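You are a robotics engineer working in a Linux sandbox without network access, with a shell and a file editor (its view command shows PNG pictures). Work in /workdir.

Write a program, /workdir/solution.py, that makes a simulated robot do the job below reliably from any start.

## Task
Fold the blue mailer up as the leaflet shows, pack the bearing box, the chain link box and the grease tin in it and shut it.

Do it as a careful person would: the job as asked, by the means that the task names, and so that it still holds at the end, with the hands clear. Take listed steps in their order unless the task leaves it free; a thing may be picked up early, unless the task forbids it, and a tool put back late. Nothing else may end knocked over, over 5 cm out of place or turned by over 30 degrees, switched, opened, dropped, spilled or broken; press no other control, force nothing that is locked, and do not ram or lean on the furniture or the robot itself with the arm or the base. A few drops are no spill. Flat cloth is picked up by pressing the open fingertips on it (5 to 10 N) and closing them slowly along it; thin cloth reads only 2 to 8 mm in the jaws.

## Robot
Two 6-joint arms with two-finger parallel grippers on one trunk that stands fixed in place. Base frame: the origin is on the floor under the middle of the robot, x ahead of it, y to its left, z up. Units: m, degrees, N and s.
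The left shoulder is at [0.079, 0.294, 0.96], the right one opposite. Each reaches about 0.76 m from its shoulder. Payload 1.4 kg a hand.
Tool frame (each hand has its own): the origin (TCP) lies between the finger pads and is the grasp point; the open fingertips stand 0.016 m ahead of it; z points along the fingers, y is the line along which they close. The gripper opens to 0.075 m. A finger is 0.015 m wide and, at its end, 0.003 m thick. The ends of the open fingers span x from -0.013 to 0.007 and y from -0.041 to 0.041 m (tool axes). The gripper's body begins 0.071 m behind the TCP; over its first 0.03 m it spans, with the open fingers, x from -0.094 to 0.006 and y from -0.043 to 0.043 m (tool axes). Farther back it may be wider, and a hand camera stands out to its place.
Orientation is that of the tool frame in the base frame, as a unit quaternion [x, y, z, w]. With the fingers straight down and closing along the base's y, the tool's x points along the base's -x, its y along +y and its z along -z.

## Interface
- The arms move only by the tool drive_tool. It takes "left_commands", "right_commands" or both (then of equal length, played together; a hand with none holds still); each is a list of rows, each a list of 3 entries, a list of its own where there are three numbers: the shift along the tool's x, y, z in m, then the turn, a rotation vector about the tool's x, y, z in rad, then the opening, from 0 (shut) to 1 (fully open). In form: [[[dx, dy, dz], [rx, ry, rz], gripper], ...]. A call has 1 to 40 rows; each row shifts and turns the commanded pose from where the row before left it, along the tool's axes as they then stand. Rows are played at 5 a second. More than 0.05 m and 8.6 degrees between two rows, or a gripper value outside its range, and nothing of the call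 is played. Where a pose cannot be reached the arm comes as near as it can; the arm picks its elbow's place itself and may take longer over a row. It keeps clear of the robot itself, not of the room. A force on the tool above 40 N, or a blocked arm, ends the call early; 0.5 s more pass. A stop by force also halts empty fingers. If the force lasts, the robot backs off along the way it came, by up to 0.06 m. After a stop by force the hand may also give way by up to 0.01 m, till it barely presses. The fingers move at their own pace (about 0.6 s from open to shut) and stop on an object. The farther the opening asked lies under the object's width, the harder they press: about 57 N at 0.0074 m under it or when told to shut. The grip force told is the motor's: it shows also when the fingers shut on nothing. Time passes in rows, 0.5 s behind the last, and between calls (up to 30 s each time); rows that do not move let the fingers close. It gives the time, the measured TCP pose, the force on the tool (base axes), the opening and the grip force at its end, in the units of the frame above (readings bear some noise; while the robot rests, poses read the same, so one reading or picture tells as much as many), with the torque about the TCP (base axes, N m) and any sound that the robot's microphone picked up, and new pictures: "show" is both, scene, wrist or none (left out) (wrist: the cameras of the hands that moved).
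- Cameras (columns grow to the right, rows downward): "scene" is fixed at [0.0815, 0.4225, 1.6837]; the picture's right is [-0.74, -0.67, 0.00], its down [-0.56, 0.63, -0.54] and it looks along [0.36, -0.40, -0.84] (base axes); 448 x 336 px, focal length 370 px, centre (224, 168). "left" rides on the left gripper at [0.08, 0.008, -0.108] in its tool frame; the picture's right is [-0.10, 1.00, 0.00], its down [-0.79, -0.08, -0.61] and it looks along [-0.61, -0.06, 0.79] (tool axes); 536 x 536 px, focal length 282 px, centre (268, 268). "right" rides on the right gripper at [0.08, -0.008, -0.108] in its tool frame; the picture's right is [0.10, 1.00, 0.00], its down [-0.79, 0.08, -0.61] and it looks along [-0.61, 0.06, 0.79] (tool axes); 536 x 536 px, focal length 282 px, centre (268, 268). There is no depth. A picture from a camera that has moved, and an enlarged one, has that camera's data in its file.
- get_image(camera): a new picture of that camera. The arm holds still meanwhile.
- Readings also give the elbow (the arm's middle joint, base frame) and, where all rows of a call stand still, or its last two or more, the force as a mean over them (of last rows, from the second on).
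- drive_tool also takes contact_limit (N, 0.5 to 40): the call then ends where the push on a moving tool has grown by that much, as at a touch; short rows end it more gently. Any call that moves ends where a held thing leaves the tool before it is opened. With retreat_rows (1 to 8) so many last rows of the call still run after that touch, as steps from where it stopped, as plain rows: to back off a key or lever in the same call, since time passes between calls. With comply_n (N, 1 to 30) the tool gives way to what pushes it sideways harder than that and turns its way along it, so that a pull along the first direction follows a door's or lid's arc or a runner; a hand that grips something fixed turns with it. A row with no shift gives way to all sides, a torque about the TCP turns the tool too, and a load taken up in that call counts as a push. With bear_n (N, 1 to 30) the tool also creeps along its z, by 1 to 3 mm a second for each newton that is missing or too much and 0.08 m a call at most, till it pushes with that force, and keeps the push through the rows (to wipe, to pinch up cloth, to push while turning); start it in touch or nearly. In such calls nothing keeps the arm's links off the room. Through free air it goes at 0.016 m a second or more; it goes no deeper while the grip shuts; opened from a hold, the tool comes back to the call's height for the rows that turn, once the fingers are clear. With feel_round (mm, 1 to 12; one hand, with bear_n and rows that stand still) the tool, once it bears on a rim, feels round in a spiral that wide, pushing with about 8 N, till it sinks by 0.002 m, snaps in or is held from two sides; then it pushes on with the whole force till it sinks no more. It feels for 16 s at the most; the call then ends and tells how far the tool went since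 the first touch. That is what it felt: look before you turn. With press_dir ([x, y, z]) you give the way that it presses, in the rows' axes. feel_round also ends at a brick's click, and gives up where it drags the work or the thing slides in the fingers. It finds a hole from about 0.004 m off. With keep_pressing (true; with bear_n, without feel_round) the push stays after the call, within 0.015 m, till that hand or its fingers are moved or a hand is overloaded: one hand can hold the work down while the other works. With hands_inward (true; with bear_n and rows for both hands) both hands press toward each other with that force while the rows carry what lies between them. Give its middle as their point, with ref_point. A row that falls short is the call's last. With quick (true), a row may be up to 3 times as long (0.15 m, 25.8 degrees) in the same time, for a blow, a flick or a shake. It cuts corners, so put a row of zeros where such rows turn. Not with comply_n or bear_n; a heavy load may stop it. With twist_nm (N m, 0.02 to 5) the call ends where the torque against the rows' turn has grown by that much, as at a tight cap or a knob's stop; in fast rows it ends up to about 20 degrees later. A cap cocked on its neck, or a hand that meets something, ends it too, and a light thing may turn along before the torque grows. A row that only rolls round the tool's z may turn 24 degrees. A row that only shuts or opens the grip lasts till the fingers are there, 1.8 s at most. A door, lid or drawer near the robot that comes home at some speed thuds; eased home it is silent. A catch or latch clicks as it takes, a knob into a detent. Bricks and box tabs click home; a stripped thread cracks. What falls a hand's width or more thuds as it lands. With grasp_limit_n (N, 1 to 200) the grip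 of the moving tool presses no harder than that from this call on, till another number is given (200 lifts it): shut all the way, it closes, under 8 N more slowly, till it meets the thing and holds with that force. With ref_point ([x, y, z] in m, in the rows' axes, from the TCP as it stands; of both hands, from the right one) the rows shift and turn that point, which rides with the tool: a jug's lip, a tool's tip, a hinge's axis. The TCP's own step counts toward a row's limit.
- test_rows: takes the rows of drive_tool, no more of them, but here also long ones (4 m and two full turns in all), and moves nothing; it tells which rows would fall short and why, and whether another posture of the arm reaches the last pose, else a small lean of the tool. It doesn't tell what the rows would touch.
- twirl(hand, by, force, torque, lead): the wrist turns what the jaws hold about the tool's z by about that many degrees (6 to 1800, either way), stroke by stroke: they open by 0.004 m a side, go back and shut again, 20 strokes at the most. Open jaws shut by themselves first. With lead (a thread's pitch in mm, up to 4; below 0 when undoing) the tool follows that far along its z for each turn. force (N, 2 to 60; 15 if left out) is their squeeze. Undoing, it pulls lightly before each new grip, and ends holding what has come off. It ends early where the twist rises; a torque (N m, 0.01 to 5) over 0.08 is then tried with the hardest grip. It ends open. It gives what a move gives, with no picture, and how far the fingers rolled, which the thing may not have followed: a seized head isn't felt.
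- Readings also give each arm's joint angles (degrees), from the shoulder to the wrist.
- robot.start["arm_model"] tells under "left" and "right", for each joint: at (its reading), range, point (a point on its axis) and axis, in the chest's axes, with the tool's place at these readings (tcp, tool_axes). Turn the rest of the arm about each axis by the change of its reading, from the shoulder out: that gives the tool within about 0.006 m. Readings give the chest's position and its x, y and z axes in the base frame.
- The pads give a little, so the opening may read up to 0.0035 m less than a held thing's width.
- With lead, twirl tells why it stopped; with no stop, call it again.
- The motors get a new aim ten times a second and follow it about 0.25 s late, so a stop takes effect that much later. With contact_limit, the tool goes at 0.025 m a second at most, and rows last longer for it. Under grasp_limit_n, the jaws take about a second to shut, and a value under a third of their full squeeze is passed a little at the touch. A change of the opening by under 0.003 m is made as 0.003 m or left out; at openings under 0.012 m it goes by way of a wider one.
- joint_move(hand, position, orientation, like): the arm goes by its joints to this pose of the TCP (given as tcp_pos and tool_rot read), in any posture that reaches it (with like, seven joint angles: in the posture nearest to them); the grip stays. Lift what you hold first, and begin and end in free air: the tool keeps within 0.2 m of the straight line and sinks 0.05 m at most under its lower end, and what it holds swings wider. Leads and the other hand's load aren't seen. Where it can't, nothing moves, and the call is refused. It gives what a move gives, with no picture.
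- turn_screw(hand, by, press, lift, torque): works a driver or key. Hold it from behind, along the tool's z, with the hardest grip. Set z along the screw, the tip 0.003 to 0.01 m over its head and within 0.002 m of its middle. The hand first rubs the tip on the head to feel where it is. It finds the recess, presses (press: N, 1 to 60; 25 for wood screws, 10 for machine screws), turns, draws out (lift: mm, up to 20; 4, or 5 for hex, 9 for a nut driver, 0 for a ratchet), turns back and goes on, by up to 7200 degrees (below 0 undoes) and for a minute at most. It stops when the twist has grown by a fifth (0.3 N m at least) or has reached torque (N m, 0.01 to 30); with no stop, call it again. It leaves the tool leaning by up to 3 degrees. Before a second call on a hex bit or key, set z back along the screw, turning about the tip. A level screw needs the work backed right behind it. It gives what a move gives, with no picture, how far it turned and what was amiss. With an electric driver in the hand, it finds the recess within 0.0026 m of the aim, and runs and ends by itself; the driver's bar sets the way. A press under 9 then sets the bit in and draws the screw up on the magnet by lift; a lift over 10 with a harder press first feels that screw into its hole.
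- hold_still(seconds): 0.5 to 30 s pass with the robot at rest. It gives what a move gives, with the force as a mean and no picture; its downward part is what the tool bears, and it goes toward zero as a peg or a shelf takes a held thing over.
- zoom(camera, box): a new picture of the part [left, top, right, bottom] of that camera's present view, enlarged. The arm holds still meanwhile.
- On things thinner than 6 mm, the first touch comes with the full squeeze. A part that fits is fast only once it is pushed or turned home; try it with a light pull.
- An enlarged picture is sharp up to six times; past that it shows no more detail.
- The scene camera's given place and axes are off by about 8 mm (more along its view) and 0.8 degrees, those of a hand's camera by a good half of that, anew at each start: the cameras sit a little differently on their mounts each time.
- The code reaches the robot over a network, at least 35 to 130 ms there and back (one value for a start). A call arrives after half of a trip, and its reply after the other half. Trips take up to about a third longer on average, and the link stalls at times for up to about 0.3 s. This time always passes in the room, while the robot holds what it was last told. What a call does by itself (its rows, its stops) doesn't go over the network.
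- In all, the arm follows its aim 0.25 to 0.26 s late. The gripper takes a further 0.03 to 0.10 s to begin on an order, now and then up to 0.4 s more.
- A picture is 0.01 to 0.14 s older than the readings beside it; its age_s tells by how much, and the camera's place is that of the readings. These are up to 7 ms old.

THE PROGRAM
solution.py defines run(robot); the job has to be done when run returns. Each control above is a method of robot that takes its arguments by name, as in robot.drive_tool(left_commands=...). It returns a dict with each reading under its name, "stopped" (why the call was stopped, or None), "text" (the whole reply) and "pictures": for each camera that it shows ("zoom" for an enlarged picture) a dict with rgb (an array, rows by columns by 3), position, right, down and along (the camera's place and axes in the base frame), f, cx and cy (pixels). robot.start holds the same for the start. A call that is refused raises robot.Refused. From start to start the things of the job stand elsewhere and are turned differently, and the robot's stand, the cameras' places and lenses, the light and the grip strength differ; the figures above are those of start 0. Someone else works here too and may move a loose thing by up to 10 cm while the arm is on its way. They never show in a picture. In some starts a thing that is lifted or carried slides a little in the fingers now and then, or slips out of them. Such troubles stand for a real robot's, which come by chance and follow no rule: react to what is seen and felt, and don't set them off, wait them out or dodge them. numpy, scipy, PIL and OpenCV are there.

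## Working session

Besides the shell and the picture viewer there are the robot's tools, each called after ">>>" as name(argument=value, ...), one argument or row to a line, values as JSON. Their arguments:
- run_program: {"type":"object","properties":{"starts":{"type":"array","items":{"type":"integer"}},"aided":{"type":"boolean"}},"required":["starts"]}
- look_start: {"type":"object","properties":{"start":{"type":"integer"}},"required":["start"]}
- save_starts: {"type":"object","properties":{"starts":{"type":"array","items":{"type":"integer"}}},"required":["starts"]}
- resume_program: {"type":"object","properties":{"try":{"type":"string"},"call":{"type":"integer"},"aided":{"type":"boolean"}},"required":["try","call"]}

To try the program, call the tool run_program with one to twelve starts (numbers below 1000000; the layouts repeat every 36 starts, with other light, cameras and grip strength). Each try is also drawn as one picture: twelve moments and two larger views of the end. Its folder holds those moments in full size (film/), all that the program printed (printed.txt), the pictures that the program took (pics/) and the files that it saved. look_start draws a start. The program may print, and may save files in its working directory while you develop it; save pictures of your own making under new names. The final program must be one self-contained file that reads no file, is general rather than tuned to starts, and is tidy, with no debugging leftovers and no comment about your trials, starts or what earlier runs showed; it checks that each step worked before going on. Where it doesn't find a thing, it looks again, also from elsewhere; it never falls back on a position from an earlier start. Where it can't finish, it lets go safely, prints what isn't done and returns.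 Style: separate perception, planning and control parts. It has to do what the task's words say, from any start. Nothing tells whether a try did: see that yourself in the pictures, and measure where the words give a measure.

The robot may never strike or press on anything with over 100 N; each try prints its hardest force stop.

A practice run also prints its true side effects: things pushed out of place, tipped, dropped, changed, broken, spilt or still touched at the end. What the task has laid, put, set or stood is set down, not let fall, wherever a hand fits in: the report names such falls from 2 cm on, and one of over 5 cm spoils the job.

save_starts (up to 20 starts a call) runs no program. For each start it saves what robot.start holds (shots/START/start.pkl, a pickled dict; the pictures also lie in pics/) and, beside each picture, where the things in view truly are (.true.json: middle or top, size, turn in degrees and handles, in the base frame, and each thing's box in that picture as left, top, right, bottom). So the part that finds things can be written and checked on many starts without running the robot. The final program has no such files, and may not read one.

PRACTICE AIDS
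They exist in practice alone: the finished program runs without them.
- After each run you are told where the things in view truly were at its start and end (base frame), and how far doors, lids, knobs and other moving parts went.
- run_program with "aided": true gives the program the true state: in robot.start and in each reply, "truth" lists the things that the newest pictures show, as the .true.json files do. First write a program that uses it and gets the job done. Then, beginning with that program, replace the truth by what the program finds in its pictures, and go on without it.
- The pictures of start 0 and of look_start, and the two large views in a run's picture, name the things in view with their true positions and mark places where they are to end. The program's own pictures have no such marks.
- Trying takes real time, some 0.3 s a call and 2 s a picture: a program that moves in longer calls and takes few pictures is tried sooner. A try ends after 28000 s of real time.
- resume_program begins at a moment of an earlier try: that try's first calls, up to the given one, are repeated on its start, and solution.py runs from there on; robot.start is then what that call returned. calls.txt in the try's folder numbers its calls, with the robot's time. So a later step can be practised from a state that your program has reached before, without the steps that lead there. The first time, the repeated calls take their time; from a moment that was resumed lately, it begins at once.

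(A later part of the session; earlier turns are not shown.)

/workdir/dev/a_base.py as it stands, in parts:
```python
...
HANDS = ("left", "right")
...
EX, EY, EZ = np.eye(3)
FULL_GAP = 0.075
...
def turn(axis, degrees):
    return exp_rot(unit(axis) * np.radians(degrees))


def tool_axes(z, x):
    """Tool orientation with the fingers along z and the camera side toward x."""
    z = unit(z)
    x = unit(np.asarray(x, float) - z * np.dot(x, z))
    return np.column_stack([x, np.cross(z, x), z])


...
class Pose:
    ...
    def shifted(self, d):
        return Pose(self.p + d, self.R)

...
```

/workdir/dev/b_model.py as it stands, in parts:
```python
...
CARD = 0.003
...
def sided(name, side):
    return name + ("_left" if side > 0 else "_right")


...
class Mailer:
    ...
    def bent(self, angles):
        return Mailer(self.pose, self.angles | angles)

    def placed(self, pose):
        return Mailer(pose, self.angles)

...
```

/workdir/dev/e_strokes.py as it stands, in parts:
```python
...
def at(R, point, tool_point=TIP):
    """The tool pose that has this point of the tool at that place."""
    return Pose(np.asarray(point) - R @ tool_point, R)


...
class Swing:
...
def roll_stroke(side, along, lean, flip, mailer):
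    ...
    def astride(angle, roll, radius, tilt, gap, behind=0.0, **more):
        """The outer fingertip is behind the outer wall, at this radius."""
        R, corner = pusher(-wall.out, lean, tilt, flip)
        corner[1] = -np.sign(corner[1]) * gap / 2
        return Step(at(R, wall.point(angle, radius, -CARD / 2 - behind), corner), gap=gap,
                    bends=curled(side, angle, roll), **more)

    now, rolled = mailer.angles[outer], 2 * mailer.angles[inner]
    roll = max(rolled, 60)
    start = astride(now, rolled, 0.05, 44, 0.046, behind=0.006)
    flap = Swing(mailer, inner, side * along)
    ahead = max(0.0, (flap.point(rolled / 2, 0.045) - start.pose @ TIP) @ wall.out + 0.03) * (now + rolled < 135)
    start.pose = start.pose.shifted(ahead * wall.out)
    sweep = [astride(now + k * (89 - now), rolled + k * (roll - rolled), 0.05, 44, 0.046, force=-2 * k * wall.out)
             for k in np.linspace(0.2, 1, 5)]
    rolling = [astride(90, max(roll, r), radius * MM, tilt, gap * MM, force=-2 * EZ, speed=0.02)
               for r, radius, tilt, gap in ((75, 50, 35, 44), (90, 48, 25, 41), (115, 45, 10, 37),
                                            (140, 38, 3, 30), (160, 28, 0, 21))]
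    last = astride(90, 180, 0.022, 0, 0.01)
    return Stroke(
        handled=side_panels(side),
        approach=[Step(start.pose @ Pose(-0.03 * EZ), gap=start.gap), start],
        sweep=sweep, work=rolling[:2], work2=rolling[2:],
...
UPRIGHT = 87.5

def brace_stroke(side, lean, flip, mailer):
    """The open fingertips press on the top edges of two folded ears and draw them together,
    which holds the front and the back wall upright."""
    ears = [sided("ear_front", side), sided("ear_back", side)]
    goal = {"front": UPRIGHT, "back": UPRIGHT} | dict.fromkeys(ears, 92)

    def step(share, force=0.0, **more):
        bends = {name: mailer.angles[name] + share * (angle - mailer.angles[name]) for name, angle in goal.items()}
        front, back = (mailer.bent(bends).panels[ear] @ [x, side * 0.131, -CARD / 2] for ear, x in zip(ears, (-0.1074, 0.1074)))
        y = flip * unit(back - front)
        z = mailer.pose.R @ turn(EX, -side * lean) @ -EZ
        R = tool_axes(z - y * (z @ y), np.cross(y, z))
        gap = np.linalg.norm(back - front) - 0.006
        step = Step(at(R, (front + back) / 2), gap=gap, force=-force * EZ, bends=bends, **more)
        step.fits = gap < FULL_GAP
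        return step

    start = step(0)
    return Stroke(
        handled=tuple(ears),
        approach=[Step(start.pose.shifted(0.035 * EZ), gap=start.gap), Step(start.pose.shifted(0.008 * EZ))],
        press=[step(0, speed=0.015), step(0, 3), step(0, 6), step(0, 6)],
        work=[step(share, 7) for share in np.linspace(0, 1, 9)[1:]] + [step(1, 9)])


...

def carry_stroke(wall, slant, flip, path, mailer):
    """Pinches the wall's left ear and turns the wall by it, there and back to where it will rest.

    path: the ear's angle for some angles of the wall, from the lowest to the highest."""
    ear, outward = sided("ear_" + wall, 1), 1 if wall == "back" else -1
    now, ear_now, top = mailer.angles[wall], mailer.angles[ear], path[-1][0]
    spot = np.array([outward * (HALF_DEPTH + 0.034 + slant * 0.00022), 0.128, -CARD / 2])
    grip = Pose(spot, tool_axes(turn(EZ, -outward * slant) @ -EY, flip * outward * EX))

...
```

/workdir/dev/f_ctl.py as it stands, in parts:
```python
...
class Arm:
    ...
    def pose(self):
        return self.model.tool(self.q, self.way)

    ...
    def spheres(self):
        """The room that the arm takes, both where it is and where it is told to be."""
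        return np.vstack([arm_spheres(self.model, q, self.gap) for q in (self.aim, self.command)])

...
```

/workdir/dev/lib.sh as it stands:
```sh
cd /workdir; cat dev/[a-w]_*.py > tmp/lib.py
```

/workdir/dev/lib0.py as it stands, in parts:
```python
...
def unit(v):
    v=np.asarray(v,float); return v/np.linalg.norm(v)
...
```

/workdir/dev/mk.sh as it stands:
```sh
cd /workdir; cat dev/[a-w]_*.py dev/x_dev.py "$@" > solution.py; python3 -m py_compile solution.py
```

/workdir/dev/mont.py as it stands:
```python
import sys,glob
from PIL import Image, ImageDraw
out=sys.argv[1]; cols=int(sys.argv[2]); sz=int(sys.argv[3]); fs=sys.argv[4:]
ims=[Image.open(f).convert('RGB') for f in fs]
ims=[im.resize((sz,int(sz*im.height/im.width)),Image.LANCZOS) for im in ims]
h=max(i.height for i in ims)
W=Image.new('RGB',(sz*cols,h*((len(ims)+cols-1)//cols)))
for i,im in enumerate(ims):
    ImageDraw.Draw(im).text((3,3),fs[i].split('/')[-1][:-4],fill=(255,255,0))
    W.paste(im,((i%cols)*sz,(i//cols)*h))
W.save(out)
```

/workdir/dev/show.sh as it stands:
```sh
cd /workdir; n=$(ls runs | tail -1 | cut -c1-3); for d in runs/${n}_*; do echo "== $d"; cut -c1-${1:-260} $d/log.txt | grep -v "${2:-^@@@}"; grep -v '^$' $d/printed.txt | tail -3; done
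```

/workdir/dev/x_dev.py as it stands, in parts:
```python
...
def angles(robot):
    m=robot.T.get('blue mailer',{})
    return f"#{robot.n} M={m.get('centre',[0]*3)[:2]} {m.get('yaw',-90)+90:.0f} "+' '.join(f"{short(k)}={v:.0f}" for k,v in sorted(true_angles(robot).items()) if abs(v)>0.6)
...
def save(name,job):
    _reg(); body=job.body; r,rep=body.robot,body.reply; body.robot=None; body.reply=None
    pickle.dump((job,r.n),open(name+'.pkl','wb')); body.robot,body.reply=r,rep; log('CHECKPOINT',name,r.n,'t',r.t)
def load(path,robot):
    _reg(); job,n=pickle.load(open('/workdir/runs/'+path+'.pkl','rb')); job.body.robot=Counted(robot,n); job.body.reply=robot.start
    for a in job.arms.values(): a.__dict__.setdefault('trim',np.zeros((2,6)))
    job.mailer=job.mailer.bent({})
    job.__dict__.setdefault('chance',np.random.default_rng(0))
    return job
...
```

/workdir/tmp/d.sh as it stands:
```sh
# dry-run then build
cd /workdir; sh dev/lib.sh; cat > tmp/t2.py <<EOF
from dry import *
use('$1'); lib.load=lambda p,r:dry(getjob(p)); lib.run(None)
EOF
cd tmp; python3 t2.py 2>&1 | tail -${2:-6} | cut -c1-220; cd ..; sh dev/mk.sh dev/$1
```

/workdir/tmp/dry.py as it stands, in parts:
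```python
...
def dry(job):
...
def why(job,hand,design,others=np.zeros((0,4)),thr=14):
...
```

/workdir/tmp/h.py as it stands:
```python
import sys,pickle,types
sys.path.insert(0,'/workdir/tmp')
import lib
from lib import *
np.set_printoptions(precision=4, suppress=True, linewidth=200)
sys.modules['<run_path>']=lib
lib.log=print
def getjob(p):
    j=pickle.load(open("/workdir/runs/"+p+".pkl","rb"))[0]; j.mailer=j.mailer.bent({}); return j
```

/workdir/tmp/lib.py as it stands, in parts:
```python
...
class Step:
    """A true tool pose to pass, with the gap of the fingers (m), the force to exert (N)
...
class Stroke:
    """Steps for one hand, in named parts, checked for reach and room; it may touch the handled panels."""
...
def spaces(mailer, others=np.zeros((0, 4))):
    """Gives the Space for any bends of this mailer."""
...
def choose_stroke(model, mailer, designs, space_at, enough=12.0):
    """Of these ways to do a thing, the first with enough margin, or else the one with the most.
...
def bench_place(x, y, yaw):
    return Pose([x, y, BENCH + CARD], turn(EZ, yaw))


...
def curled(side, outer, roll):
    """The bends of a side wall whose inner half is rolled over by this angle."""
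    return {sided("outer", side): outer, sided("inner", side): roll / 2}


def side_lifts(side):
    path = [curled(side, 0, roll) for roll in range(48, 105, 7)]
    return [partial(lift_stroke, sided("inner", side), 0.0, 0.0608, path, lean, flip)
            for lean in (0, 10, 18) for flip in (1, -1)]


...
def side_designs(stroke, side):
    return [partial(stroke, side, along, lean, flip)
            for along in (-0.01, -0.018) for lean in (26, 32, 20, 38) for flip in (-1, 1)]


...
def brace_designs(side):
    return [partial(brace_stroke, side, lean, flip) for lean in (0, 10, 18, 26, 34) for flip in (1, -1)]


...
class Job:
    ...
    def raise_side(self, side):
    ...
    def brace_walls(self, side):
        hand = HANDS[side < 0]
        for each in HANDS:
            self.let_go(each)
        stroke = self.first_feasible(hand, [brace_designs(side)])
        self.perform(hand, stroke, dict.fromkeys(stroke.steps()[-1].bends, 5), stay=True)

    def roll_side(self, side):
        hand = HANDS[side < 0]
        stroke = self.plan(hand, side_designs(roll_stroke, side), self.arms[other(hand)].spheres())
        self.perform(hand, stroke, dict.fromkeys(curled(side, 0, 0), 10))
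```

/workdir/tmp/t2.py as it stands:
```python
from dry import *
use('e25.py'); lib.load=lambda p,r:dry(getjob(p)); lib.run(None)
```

View /workdir/tmp/m.png

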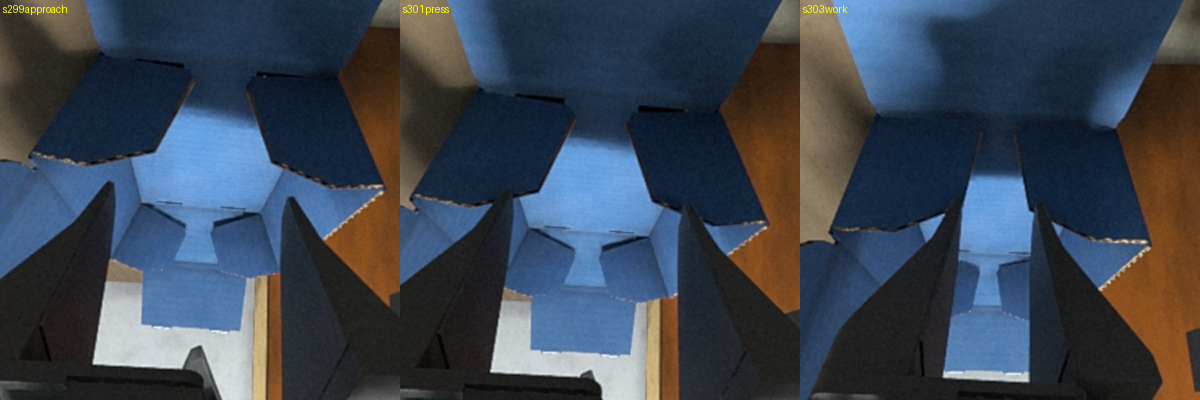

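```bash
cd /workdir; sh dev/lib.sh; cat > tmp/t.py <<'E'
from dry import *
job=dry(getjob('049_start0/d4')); M0=job.mailer
print({k:round(v) for k,v in M0.angles.items() if abs(v)>1})
why(job,'left',side_designs(roll_stroke,1)[0],job.arms['right'].spheres(),thr=8)
M0=getjob('049_start0/d3').mailer
for place in ((0.372,0.232,-3),(0.39,0.222,-14),(0.41,0.222,-26),(0.365,0.225,8)):
  M=M0.placed(bench_place(*place)); out=[]
  for side in (1,-1):
    hand=HANDS[side<0]; m=job.arms[hand].model; f=lambda M,d,m=m:(lambda s: s and f'{s.merit:.0f}{tuple(a for a in s.design.args[1:] if not isinstance(a,list))}')(choose_stroke(m,M,d,spaces(M)))
    out+=[hand,'lift',f(M,side_lifts(side)),'raise',f(M.bent(curled(side,0,30)),side_designs(raise_side_stroke,side)),
      'roll',f(M.bent(curled(side,42,32)|dict(front=87.5,back=87.5)),side_designs(roll_stroke,side)),'brace',f(M,brace_designs(side)),'\n   ']
  print(place,*out,flush=True)
E
cd tmp; time python3 t.py | cut -c1-420
```

```text
{'front': 80, 'back': 80, 'ear_back_left': 72, 'ear_front_left': 75, 'outer_left': 37, 'inner_left': 15, 'ear_back_right': 79, 'ear_front_right': 81}
(1, -0.01, 26, -1) approach0:roomlink0=-7
(0.372, 0.232, -3) left lift 14(0.0, 0.0608, 0, -1) raise 33(-0.01, 26, -1) roll 4(-0.01, 20, -1) brace 20(0, -1) 
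    right lift 8(0.0, 0.0608, 10, -1) raise 10(-0.018, 20, -1) roll 17(-0.01, 26, -1) brace 20(34, -1) 
   
(0.39, 0.222, -14) left lift 14(0.0, 0.0608, 0, -1) raise 33(-0.01, 26, -1) roll 12(-0.01, 32, -1) brace 20(0, -1) 
    right lift 8(0.0, 0.0608, 0, -1) raise 10(-0.018, 20, -1) roll 7(-0.018, 20, -1) brace 16(26, -1) 
   
(0.41, 0.222, -26) left lift 14(0.0, 0.0608, 0, -1) raise 24(-0.01, 26, -1) roll None brace 20(0, -1) 
    right lift 15(0.0, 0.0608, 0, 1) raise None roll None brace 16(18, -1) 
   
(0.365, 0.225, 8) left lift 14(0.0, 0.0608, 0, -1) raise 16(-0.01, 26, -1) roll 10(-0.018, 20, -1) brace 18(0, -1) 
    right lift 8(0.0, 0.0608, 10, -1) raise 10(-0.018, 20, -1) roll 21(-0.01, 26, -1) brace 20(34, -1) 
   
real	0m3.520s
user	0m3.550s
sys	0m0.092s
```

```bash
cd /workdir; python3 - <<'E'
s=open('dev/e_strokes.py').read()
a=s.index('def brace_stroke'); b=s.index('def carry_stroke')
s=s[:a]+'''def brace_stroke(side, out, lean, flip, mailer):
    """The open fingertips press on the top edges of two folded ears, so far out from the walls,
    and draw them together, which holds the front and the back wall upright."""
    ears = [sided("ear_front", side), sided("ear_back", side)]
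    goal = {"front": UPRIGHT, "back": UPRIGHT} | dict.fromkeys(ears, 93)
    height = np.interp(out, (0.0271, 0.0525), (0.1152, 0.101))

    def step(share, force=0.0, **more):
        bends = {name: mailer.angles[name] + share * (angle - mailer.angles[name]) for name, angle in goal.items()}
        front, back = (mailer.bent(bends).panels[ear] @ [x, side * (0.0899 + out), -CARD / 2]
                       for ear, x in zip(ears, (-height, height)))
        y = flip * unit(back - front)
        z = mailer.pose.R @ turn(EX, -side * lean) @ -EZ
        R = tool_axes(z - y * (z @ y), np.cross(y, z))
        gap = np.linalg.norm(back - front) - 0.006
        step = Step(at(R, (front + back) / 2), gap=gap, bends=bends,
                    force=mailer.pose.R @ [0, -side * 2.5 * min(1, 2 * share), -force], **more)
        step.fits = gap < FULL_GAP
        return step

    start = step(0)
    return Stroke(
        handled=tuple(ears),
        approach=[Step(start.pose.shifted(0.035 * EZ), gap=start.gap), Step(start.pose.shifted(0.008 * EZ))],
        press=[step(0, speed=0.015), step(0, 4), step(0, 9), step(0, 14)],
        work=[step(share, 18) for share in np.linspace(0, 1, 9)[1:]])


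def brace_designs(side):
    return [partial(brace_stroke, side, out, lean, flip)
            for out in (0.034, 0.038, 0.042) for lean in (0, 10, 18) for flip in (1, -1)]


'''+s[b:]
s=s.replace('''start = astride(now, rolled, 0.05, 44, 0.046, behind=0.006)''','''tilt = np.interp(now, (35, 70), (28, 44))
    start = astride(now, rolled, 0.05, tilt, 0.046, behind=0.01)''')
s=s.replace('''rolled + k * (roll - rolled), 0.05, 44, 0.046, force=-2 * k * wall.out)
             for k''','''rolled + k * (roll - rolled), 0.05, tilt + k * (44 - tilt), 0.046,
                     force=-2 * k * wall.out) for k''')
open('dev/e_strokes.py','w').write(s)
E
cat > dev/e26.py <<'E'
@guarded
def run(robot):
    job=load('049_start0/d3',robot)
    job.raise_side(-1)
    job.snaps=1
    job.brace_walls(1)
    save('d4',job)
    job.roll_side(-1)
    save('d5',job)
E
sh tmp/d.sh e26.py 16
```

```text
plan right lift_stroke inner_right 0.0 0.061 10 -1 m8
hold left (array([0.   , 0.025, 0.   ]), (28, 0, 0)) 20.3
plan right raise_side_stroke -1 -0.01 26 -1 m15
hold left (array([0.   , 0.025, 0.   ]), (40, -50, 0)) 16.0
plan left brace_stroke 1 0.038 0 -1 m20
Traceback (most recent call last):
  File "/workdir/tmp/t2.py", line 2, in <module>
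    use('e26.py'); lib.load=lambda p,r:dry(getjob(p)); lib.run(None)
                                                       ~~~~~~~^^^^^^
  File "<string>", line 8, in run
  File "/workdir/tmp/lib.py", line 1874, in roll_side
    stroke = self.plan(hand, side_designs(roll_stroke, side), self.arms[other(hand)].spheres())
  File "/workdir/tmp/lib.py", line 1672, in plan
    raise JobFailed(f"the {hand} hand has no room to work")
lib.JobFailed: the right hand has no room to work
```

>>> resume_program(
  try="049_start0",
  call=270,
  aided=true,
)

```text
start 0: the program ran to its end; ended at 715 s after 21 calls; force stops 1, the hardest at 54 N; side effects: none; picture: runs/050_start0/film.png
truly, at the start (base frame, m): blue mailer middle [0.488, 0.246, 0.741], turned -85.0 degrees; bearing box middle [0.511, -0.099, 0.752], turned -27.0 degrees; blue mailer inside top [0.492, 0.246, 0.743], turned -85.0 degrees; chain link box middle [0.473, -0.162, 0.752], turned -34.0 degrees; grease tin middle [0.436, -0.224, 0.753], turned -31.0 degrees; blue mailer front wall middle [0.401, 0.238, 0.741], turned to 0.0 degrees (shut 90.0, open 0.0); blue mailer right front ear middle [0.412, 0.124, 0.741], turned to -0.0 degrees (shut 90.0, open 0.0); blue mailer left front ear middle [0.392, 0.353, 0.741], turned to -0.0 degrees (shut 90.0, open 0.0); blue mailer right outer wall middle [0.499, 0.121, 0.741], turned to -0.0 degrees (shut 90.0, open 0.0); blue mailer right wall top middle [0.502, 0.087, 0.741], turned to 0.0 degrees (shut 90.0, open 0.0); blue mailer left outer wall middle [0.477, 0.37, 0.741], turned to -0.0 degrees (shut 90.0, open 0.0); blue mailer right inner wall middle [0.505, 0.053, 0.741], turned to 0.0 degrees (shut 90.0, open 0.0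); blue mailer back wall middle [0.576, 0.254, 0.741], turned to -0.0 degrees (shut 90.0, open 0.0); blue mailer left wall top middle [0.474, 0.405, 0.741], turned to 0.0 degrees (shut 90.0, open 0.0); blue mailer right back ear middle [0.584, 0.139, 0.741], turned to 0.0 degrees (shut 90.0, open 0.0); blue mailer left inner wall middle [0.471, 0.439, 0.741], turned to 0.0 degrees (shut 90.0, open 0.0)
truly, at the end (base frame, m): blue mailer middle [0.331, 0.239, 0.741], turned -99.0 degrees; bearing box middle [0.511, -0.099, 0.752], turned -27.0 degrees; blue mailer inside top [0.335, 0.238, 0.743], turned -99.0 degrees; chain link box middle [0.473, -0.162, 0.752], turned -34.0 degrees; grease tin middle [0.436, -0.224, 0.753], turned -31.0 degrees; blue mailer back wall middle [0.404, 0.228, 0.768], turned to 57.3 degrees (shut 90.0, open 0.0); blue mailer right back ear middle [0.369, 0.134, 0.78], turned to 71.7 degrees (shut 90.0, open 0.0); blue mailer right lid wing middle [0.437, 0.116, 0.84], turned to -2.8 degrees (shut 90.0, open 0.0); blue mailer left back ear middle [0.399, 0.328, 0.78], turned to 70.4 degrees (shut 90.0, open 0.0); blue mailer lid middle [0.451, 0.22, 0.84], turned to -1.2 degrees (shut 90.0, open 0.0); blue mailer right outer wall middle [0.313, 0.115, 0.742], turned to 0.0 degrees (shut 90.0, open 0.0); blue mailer right wall top middle [0.307, 0.081, 0.742], turned to -0.1 degrees (shut 90.0, open 0.0); blue mailer left lid wing middle [0.467, 0.324, 0.84], turned to 0.0 degrees (shut 90.0, open 0.0); blue mailer right inner wall middle [0.302, 0.047, 0.742], turned to 1.0 degrees (shut 90.0, open 0.0); blue mailer left front ear middle [0.304, 0.34, 0.778], turned to 76.2 degrees (shut 90.0, open 0.0); blue mailer right front ear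 middle [0.274, 0.149, 0.778], turned to 73.4 degrees (shut 90.0, open 0.0)
truly, parts that move: blue mailer front wall turns from 90 (shut) to 0 (open) degrees: 0 at the start, 0 to 142.8 on the way, 72 at the end; blue mailer right front ear turns from 90 (shut) to 0 (open) degrees: -0 at the start, -9.7 to 143 on the way, 73.4 at the end; blue mailer left front ear turns from 90 (shut) to 0 (open) degrees: -0 at the start, -25.5 to 148.3 on the way, 76.2 at the end; blue mailer right outer wall turns from 90 (shut) to 0 (open) degrees: -0 at the start, -9.4 to 2.6 on the way, 0 at the end; blue mailer right wall top turns from 90 (shut) to 0 (open) degrees: 0 at the start, -0.3 to 2.6 on the way, -0.1 at the end; blue mailer left outer wall turns from 90 (shut) to 0 (open) degrees: -0 at the start, -0 to 2.5 on the way, 0 at the end; blue mailer right inner wall turns from 90 (shut) to 0 (open) degrees: 0 at the start, 0 to 4.3 on the way, 1 at the end; blue mailer back wall turns from 90 (shut) to 0 (open) degrees: -0 at the start, -0 to 88.5 on the way, 57.3 at the end
```

```bash
cd /workdir; sh dev/show.sh 200 'settle\|press_stroke\|^hold\|^    [a-z]\|^plan\|M=\[[0-9., ]*\] [-0-9.]* t0$'; n=$(ls runs | tail -1); python3 dev/mont.py tmp/m.png 5 240 $(ls runs/$n/s[0-9]*.png | tail -10)
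```

```text
== runs/050_start0
  see#277 [0.368 0.228] -13.9 s0.16/150 back=71(57) ['floor']
  see#286 [0.374 0.218] -6.2 s0.06/185 back=70(57) ebR=141(72) outerR=90 innerR=24(1) ['ear_back_right', 'outer_right', 'inner_right', 'floor']
  see#288 [0.36  0.236] -7.6 s0.11/269 back=69(57) ebL=67(70) ebR=121(72) outerR=87(0) innerR=-42(1) ['ear_back_right', 'outer_right', 'inner_right', 'floor']
  see#290 [0.354 0.247] -8.5 s0.22/430 back=62(57) ebR=103(72) outerR=82(0) innerR=95(1) ['ear_back_right', 'outer_right', 'inner_right', 'floor']
CHECKPOINT s290 290 t 696.4
EXC JobFailed('the left hand has no room to work') [('brace_walls', 1869), ('first_feasible', 1810)]ls: cannot access 'runs/050_start0/s[0-9]*.png': No such file or directory
Traceback (most recent call last):
  File "/workdir/dev/mont.py", line 6, in <module>
    h=max(i.height for i in ims)
ValueError: max() iterable argument is empty
```

View /workdir/tmp/m.png

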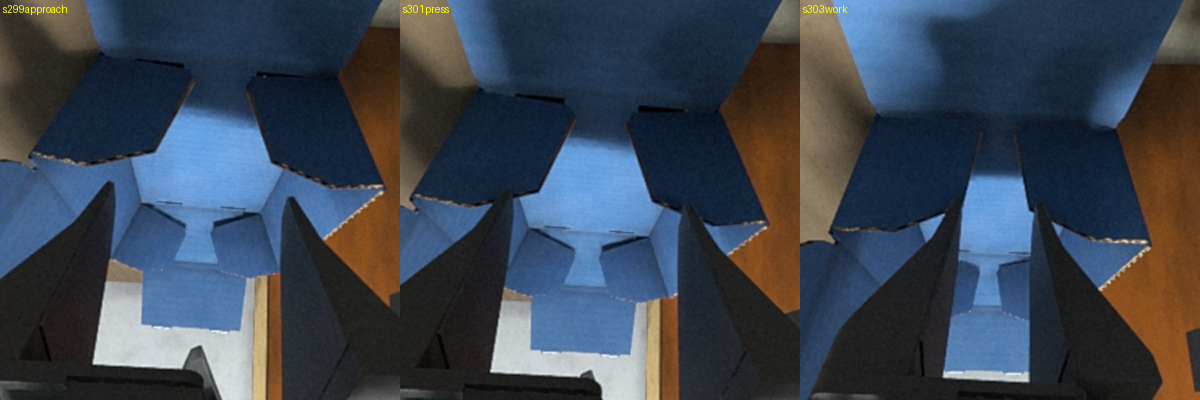

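```bash
cd /workdir; ls runs | tail -2; cat runs/050_start0/log.txt | head -12 | cut -c1-200; sed -n '1p;57p;111p;180p;252p;270p;271p' runs/050_start0/calls.txt; sed -n '1p;57p;111p;180p;252p;270p;271p' runs/049_start0/calls.txt; grep -c . runs/050_start0/calls.txt; grep -i -n 'stop' runs/050_start0/calls.txt | head
```

```text
049_start0
050_start0
plan right lift_stroke inner_right 0.0 0.061 10 -1 m8
hold left (array([0.   , 0.025, 0.   ]), (28, 0, 0)) 20.3
      #271 M=[0.331, 0.238, 0.741] -9.0 t0
      settle [-0.68  0.8   2.11 -1.8  -0.26 -0.65] 15.4
      settle [-0.38  0.2   1.51 -1.3  -0.26 -0.55] 8.8
  see#277 [0.368 0.228] -13.9 s0.16/150 back=71(57) ['floor']
      settle [-1.17  3.83  0.15 -4.42  2.   -0.61] 33.1
      settle [-0.87  3.83 -0.35 -3.52  1.7  -0.41] 29.8
    touch err [ 0 51 33] F [-3 -2  0]
    work err [-14   8  31] F [-4 -5 -1]
  see#286 [0.374 0.218] -6.2 s0.06/185 back=70(57) ebR=141(72) outerR=90 innerR=24(1) ['ear_back_right', 'outer_right', 'inner_right', 'floor']
  see#288 [0.36  0.236] -7.6 s0.11/269 back=69(57) ebL=67(70) ebR=121(72) outerR=87(0) innerR=-42(1) ['ear_back_right', 'outer_right', 'inner_right', 'floor']
1 2.2 s drive_tool
57 121.6 s get_image
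111 249.6 s get_image
180 419.3 s get_image
252 601.6 s get_image
270 630.9 s drive_tool
271 635.0 s drive_tool
1 2.2 s drive_tool
57 121.6 s get_image
111 250.0 s get_image
180 419.4 s get_image
252 601.6 s get_image
270 632.0 s drive_tool
271 635.6 s drive_tool
291
```

View /workdir/runs/050_start0/film.png

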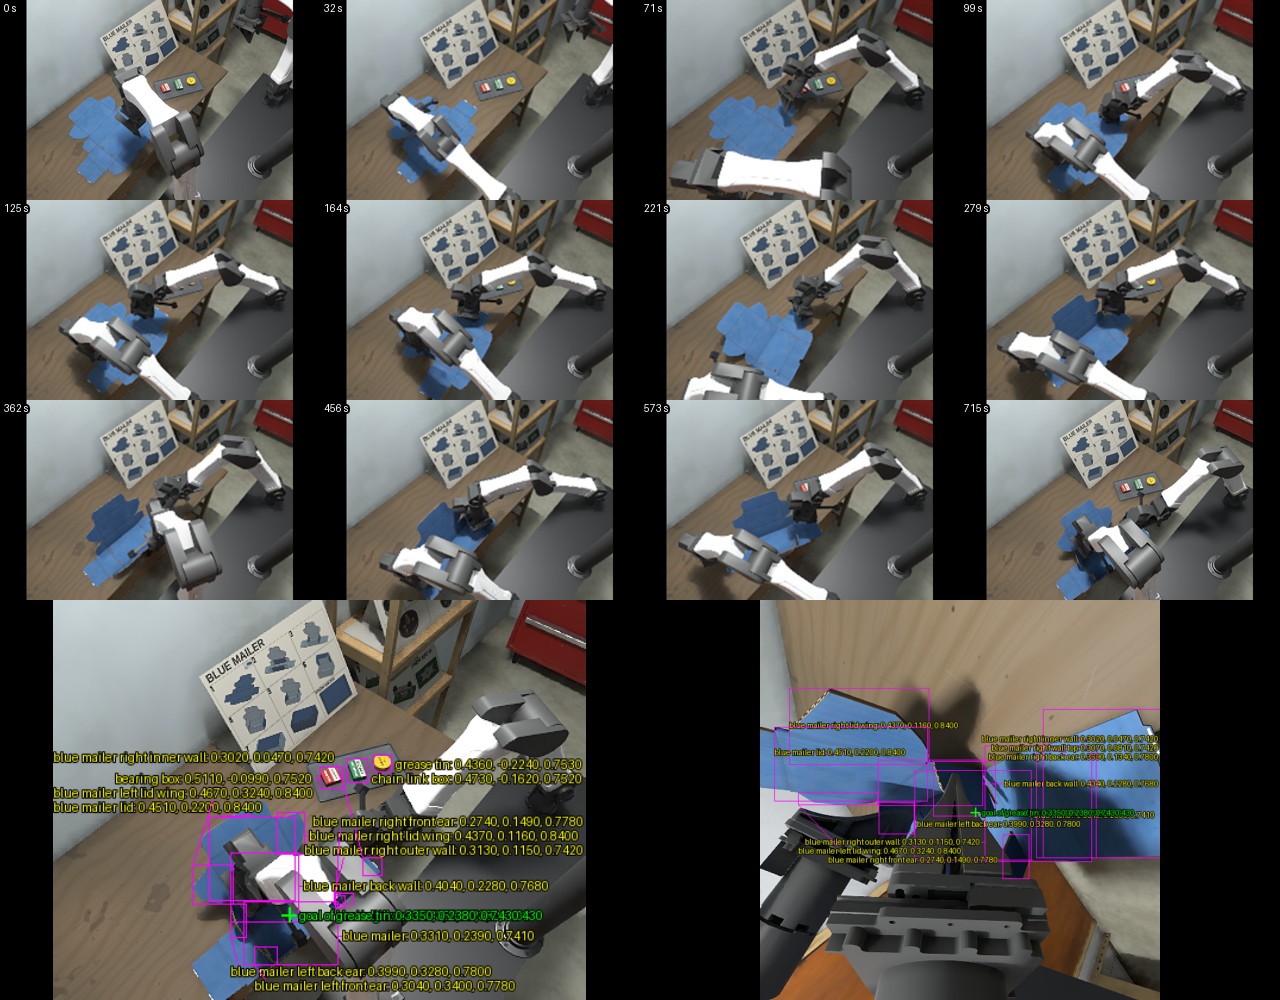

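```bash
cd /workdir; ls; wc -l dev/*.py | tail -50; ls tmp | head -80
```

```text
__pycache__
dev
pics
runs
shots
solution.py
start0
tmp
   110 dev/a_base.py
   183 dev/b_model.py
   145 dev/c_arm.py
   381 dev/d_see.py
    20 dev/e1.py
     8 dev/e10.py
    25 dev/e11.py
     8 dev/e12.py
    20 dev/e13.py
    21 dev/e14.py
    25 dev/e15.py
     6 dev/e16.py
     7 dev/e17.py
     7 dev/e18.py
     4 dev/e19.py
    16 dev/e2.py
    14 dev/e20.py
     6 dev/e21.py
    11 dev/e22.py
     9 dev/e23.py
    13 dev/e24.py
    14 dev/e25.py
     9 dev/e26.py
    21 dev/e3.py
    14 dev/e4.py
     8 dev/e5.py
    43 dev/e6.py
    22 dev/e7.py
    15 dev/e8.py
    12 dev/e9.py
   208 dev/e_plan.py
   433 dev/e_strokes.py
   173 dev/f_ctl.py
    46 dev/fit0.py
   244 dev/g_job.py
    27 dev/kin.py
    37 dev/lib0.py
    77 dev/lib1.py
    21 dev/model.py
    11 dev/mont.py
    66 dev/x_dev.py
    53 dev/y_cal.py
    31 dev/y_prim.py
  2624 total
a.png
cal.py
cal2.py
carry.py
d.sh
dry.py
ext.py
fing.py
geo.py
h.py
kp.py
lib.py
m.png
reach.py
rect.png
rect.py
sc0.png
sc1.png
scan.py
see.py
t.py
t2.py
tab.py
tips.py
top.png
top.py
turn_ear.txt
tv.py
```

```bash
cd /workdir; cat dev/g_job.py
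```

```text
# =============================================================================
# The job
# =============================================================================

class Job:
    def __init__(self, robot):
        self.body = Body(robot)
        self.arms = self.body.arms
        self.mailer = None
        self.chance = np.random.default_rng(0)

    # ---- moving about ----

    def space(self, hand):
        return Space(self.mailer.cloud(), self.arms[other(hand)].spheres())

    def go(self, hand, posture, gap=None, rest=1):
        """Takes an arm through free space to a posture."""
        arm = self.arms[hand]
        route = find_route(arm.model, arm.aim, posture, max(arm.gap, gap or 0.0), self.space(hand))
        self.body.follow({hand: arm.joint_track(route, gap)}, rest=rest)
        if rest > 2:
            arm.learn_lag()

    def let_go(self, hand):
        """Takes the pressure off a hand that holds the mailer down, and lifts it."""
        arm = self.arms[hand]
        if arm.force.any():
            pose = arm.goal()
            self.body.move(hand, [Step(pose, force=arm.force / 2), Step(pose), Step(pose.shifted(0.04 * EZ))], rest=4)

    def park(self, hand):
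        self.let_go(hand)
        self.go(hand, PARKED)

    def plan(self, hand, designs, others=np.zeros((0, 4))):
        stroke = choose_stroke(self.arms[hand].model, self.mailer, designs, spaces(self.mailer, others))
        if stroke is None:
            raise JobFailed(f"the {hand} hand has no room to work")
        logplan(hand, stroke)
        return stroke

    def hold_down(self, hand, spots, force, work):
        """Presses the mailer on the bench, out of the way of the other hand's stroke."""
        arm = self.arms[hand]
        states = {tuple(step.bends.items()) for step in work.steps() if step.bends}
        card = np.vstack([self.mailer.bent(dict(bends)).cloud() for bends in states | {()}])
        space = Space(card, work.swept())
        push = max((step.force for step in work.steps()), key=lambda force: np.linalg.norm(force[:2]))
        if arm.force.any() and not push[:2].any() and space.clearance(arm.spheres(), touching=True) > 0.002:
            return
        stroke = choose_stroke(arm.model, self.mailer, press_designs(hand, spots, force, 0.06, push=push), lambda *_: space)
        if stroke is None:
            raise JobFailed(f"the {hand} hand has no room to hold the mailer down")
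        log('hold', hand, stroke.design.args[1:3], '%.1f' % stroke.merit)
        self.let_go(hand)
        if sphere_distances(stroke.swept(), self.arms[other(hand)].spheres()).min() < 0.03:
            self.park(other(hand))
        self.go(hand, stroke.postures[0], 0.06)
        self.body.move(hand, stroke.parts["approach"], rest=2)
        self.body.settle(hand, 0.005)
        self.body.move(hand, stroke.parts["press"])

    def perform(self, hand, stroke, watch, stay=False):
        """Goes to the stroke's beginning, looks again, and does it as the mailer then stands."""
        self.let_go(hand)
        self.go(hand, stroke.postures[0], stroke.steps()[0].gap, rest=4)
        self.observe({name: 3 for name in watch}, [hand], insist=False)
        stroke = stroke.design(self.mailer)
        for name, steps in stroke.parts.items():
            self.body.move(hand, steps, rest={"leave": 4, "approach": 2}.get(name, 1), grasp_limit_n=stroke.grips.get(name, 25))
            if name == "approach":
                self.body.settle(hand)
            if name not in ('approach', 'release', 'leave'): log('   ', name, err(self.body, hand))
            if getattr(self,'snaps',0): snap(self,hand,'s%03d%s'%(self.body.robot.n,name))
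        self.mailer = self.mailer.bent([step.bends for step in stroke.steps() if step.bends][-1])
        self.observe(watch, mover=other(hand) if stay else hand)

    # ---- the flat blank ----

    def calibrate(self):
        blank = locate_flat_blank([View(p) for p in self.body.reply["pictures"].values()], BENCH + CARD)
        self.mailer = Mailer(blank)
        calibration = Calibration({hand: arm.model for hand, arm in self.arms.items()}, BENCH + CARD)
        calibration.new_stay(blank)
        for hand in HANDS:
            arm, views = self.arms[hand], []
            self.park(other(hand))
            for posture in survey_postures(arm.model, hand, self.mailer.pose, 8, self.chance):
                self.go(hand, posture, FULL_GAP, rest=4)
                views.append(self.body.look(hand))
                fit = fit_flat_blank(views[-1], calibration.blank().inverse() @ views[-1].pose)
                if fit is None:
                    log('nofit')
                    continue
                calibration.add(hand, arm.q.copy(), arm.way.copy(), *fit)
                calibration.solve()
                self.mailer = Mailer(calibration.blank())
            tips = find_fingertips(views, arm.model.mount)
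            if tips is not None:
                calibration.tips[hand] = views[0], tips
            log(hand, tips is not None, np.round(calibration.solve(), 1))
        self.mailer = Mailer(calibration.blank())

    def observe(self, spread=None, hands=HANDS, mover=None, insist=True):
        """Fits the mailer to new pictures; while it is in doubt, the mover looks from elsewhere."""
        spread = {name: 2.5 for name, angle in self.mailer.angles.items() if abs(angle) > 5} | (spread or {})
        views = {hand: self.body.look(hand) for hand in hands}
        for attempt in range(3):
            seen = track_mailer(list(views.values()), self.mailer, spread)
            if seen.unsure(spread) and mover:
                wide = {name: 40 for name in seen.unsure(spread) if spread.get(name, 0) > 6}
                seen = max(seen, track_mailer(list(views.values()), self.mailer, spread | wide), key=lambda s: s.merit)
            unsure = seen.unsure(spread)
            if attempt == 0:
                unsure += [name for name in spread if name not in unsure
                           and abs(seen.mailer.angles[name] - self.mailer.angles[name]) > 5 + spread[name]]
            report(self, list(views.values()), seen, spread)
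            if not unsure or mover is None or attempt == 2:
                break
            posture = viewing_posture(self.arms[mover].model, mover, views[mover], self.mailer,
                                      [name for name in unsure if name != "floor"], self.space(mover), self.chance)
            if posture is not None:
                self.go(mover, posture, rest=4)
                views[attempt] = self.body.look(mover)
        if insist or "floor" not in unsure:
            self.mailer = seen.mailer

    def drag(self, goal):
        """Both hands press on the mailer and slide it to the goal."""
        strokes, taken = {}, np.zeros((0, 4))
        for hand in HANDS[::-1]:
            strokes[hand] = self.plan(hand, press_designs(hand, drag_spots(hand, self.mailer), 8, goal=goal), taken)
            taken = strokes[hand].spheres[0]
        for hand in HANDS:
            self.let_go(hand)
        for hand, stroke in strokes.items():
            self.go(hand, stroke.postures[0], 0.0, rest=4)
        self.observe()
        for part in ("approach", "press"):
            self.body.move_both({hand: stroke.design(self.mailer).parts[part] for hand, stroke in strokes.items()})
        for _ in range(4):
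            distance, angle = self.mailer.pose.gap(goal)
            if distance < 0.004 and angle < 1.5:
                break
            self.body.move_both({hand: drag_steps(self.arms[hand].goal(), stroke.design.args[1], 8, self.mailer.pose, goal)
                                 for hand, stroke in strokes.items()}, rest=3)
            self.mailer = self.mailer.placed(goal)
            self.observe()
        for hand in HANDS:
            self.let_go(hand)

    def place(self, goal):
        for _ in range(4):
            distance, angle = self.mailer.pose.gap(goal)
            if distance < 0.01 and angle < 3:
                return
            self.drag(self.mailer.pose.toward(goal, min(1.0, 35 / max(angle, 1))))
        raise JobFailed("the mailer would not slide into place")

    # ---- the front and the back wall ----

    def lift_ear(self, wall):
        ear, outward = sided("ear_" + wall, 1), 1 if wall == "back" else -1
        stroke = self.plan("left", ear_lifts(wall))
        self.hold_down("right", [(x, -185) for x in (16 * outward, 0, 16)], 14, stroke)
        self.perform("left", stroke, {ear: 15})

    def first_feasible(self, hand, groups, enough=4.0):
        """The best stroke of the first group of designs that has one with enough margin, or None."""
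        space_at = spaces(self.mailer)
        for designs in groups:
            stroke = choose_stroke(self.arms[hand].model, self.mailer, designs, space_at)
            if stroke is not None and stroke.merit > enough:
                logplan(hand, stroke)
                return stroke
        raise JobFailed(f"the {hand} hand has no room to work")

    def steered(self, hand, design):
        return steered_designs(self.arms[hand].model, self.mailer, design, spaces(self.mailer))

    def raise_wall(self, wall):
        ear = sided("ear_" + wall, 1)
        self.place(WALL_PLACES[wall])
        for _ in range(8):
            now, ear_now = self.mailer.angles[wall], self.mailer.angles[ear]
            if now > 76:
                return
            if now < 12 and ear_now < 25:
                self.lift_ear(wall)
                continue
            if wall == "front" and now > 35 and ear_now < 22:
                groups = [[partial(tip_over_stroke, wall, along, 0.0626, 168, tilt, flip)
                           for tilt in (8, 16) for flip in (1, -1)] for along in (-0.03, 0.02)]
            else:
                groups = [designs for top, designs in carry_plans(wall) if rest_angle(top) > now - 5]
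            stroke = self.first_feasible("left", groups)
            self.hold_down("right", [(0, -190), (16, -190)], 14, stroke)
            self.perform("left", stroke, {wall: 8, ear: 15, sided("ear_" + wall, -1): 6})
            save('w%d' % self.body.robot.n, self)
        raise JobFailed(f"the {wall} wall would not stand up")

    def fold_ear(self, wall, side):
        ear, hand = sided("ear_" + wall, side), HANDS[side < 0]
        for _ in range(3):
            self.place(EAR_PLACES[wall, side])
            down = -np.sign(self.mailer.crease(ear)[1][2])
            stroke = self.first_feasible(hand, (
                self.steered(hand, partial(push_stroke, ear, down * lower, 0.044, 140, 0.03))
                for lower in (0.012, 0.0, -0.005)))
            self.hold_down(other(hand), [(x, -190 * side) for x in (0, 16, 32)], 14, stroke)
            self.perform(hand, stroke, {wall: 4, ear: 15})
            if self.mailer.angles[ear] > 58:
                return
        raise JobFailed(f"the {ear} would not fold in")

    # ---- the side walls ----

    def raise_side(self, side):
        hand, (outer, inner) = HANDS[side < 0], curled(side, 0, 0)
        spots = [(x, -y * side) for y in (25, 40, 55) for x in (0, -8)]
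        for _ in range(6):
            if self.mailer.angles[outer] > 35:
                return
            designs = side_designs(raise_side_stroke, side) if self.mailer.angles[inner] > 10 else side_lifts(side)
            stroke = self.first_feasible(hand, [designs])
            self.hold_down(other(hand), spots, 14, stroke)
            self.perform(hand, stroke, {outer: 10, inner: 10, sided("ear_back", side): 8})
            save('s%d' % self.body.robot.n, self)
        raise JobFailed(f"the {outer} wall would not rise")

    def brace_walls(self, side):
        hand = HANDS[side < 0]
        for each in HANDS:
            self.let_go(each)
        stroke = self.first_feasible(hand, [brace_designs(side)])
        self.perform(hand, stroke, dict.fromkeys(stroke.steps()[-1].bends, 5), stay=True)

    def roll_side(self, side):
        hand = HANDS[side < 0]
        stroke = self.plan(hand, side_designs(roll_stroke, side), self.arms[other(hand)].spheres())
        self.perform(hand, stroke, dict.fromkeys(curled(side, 0, 0), 10))
```

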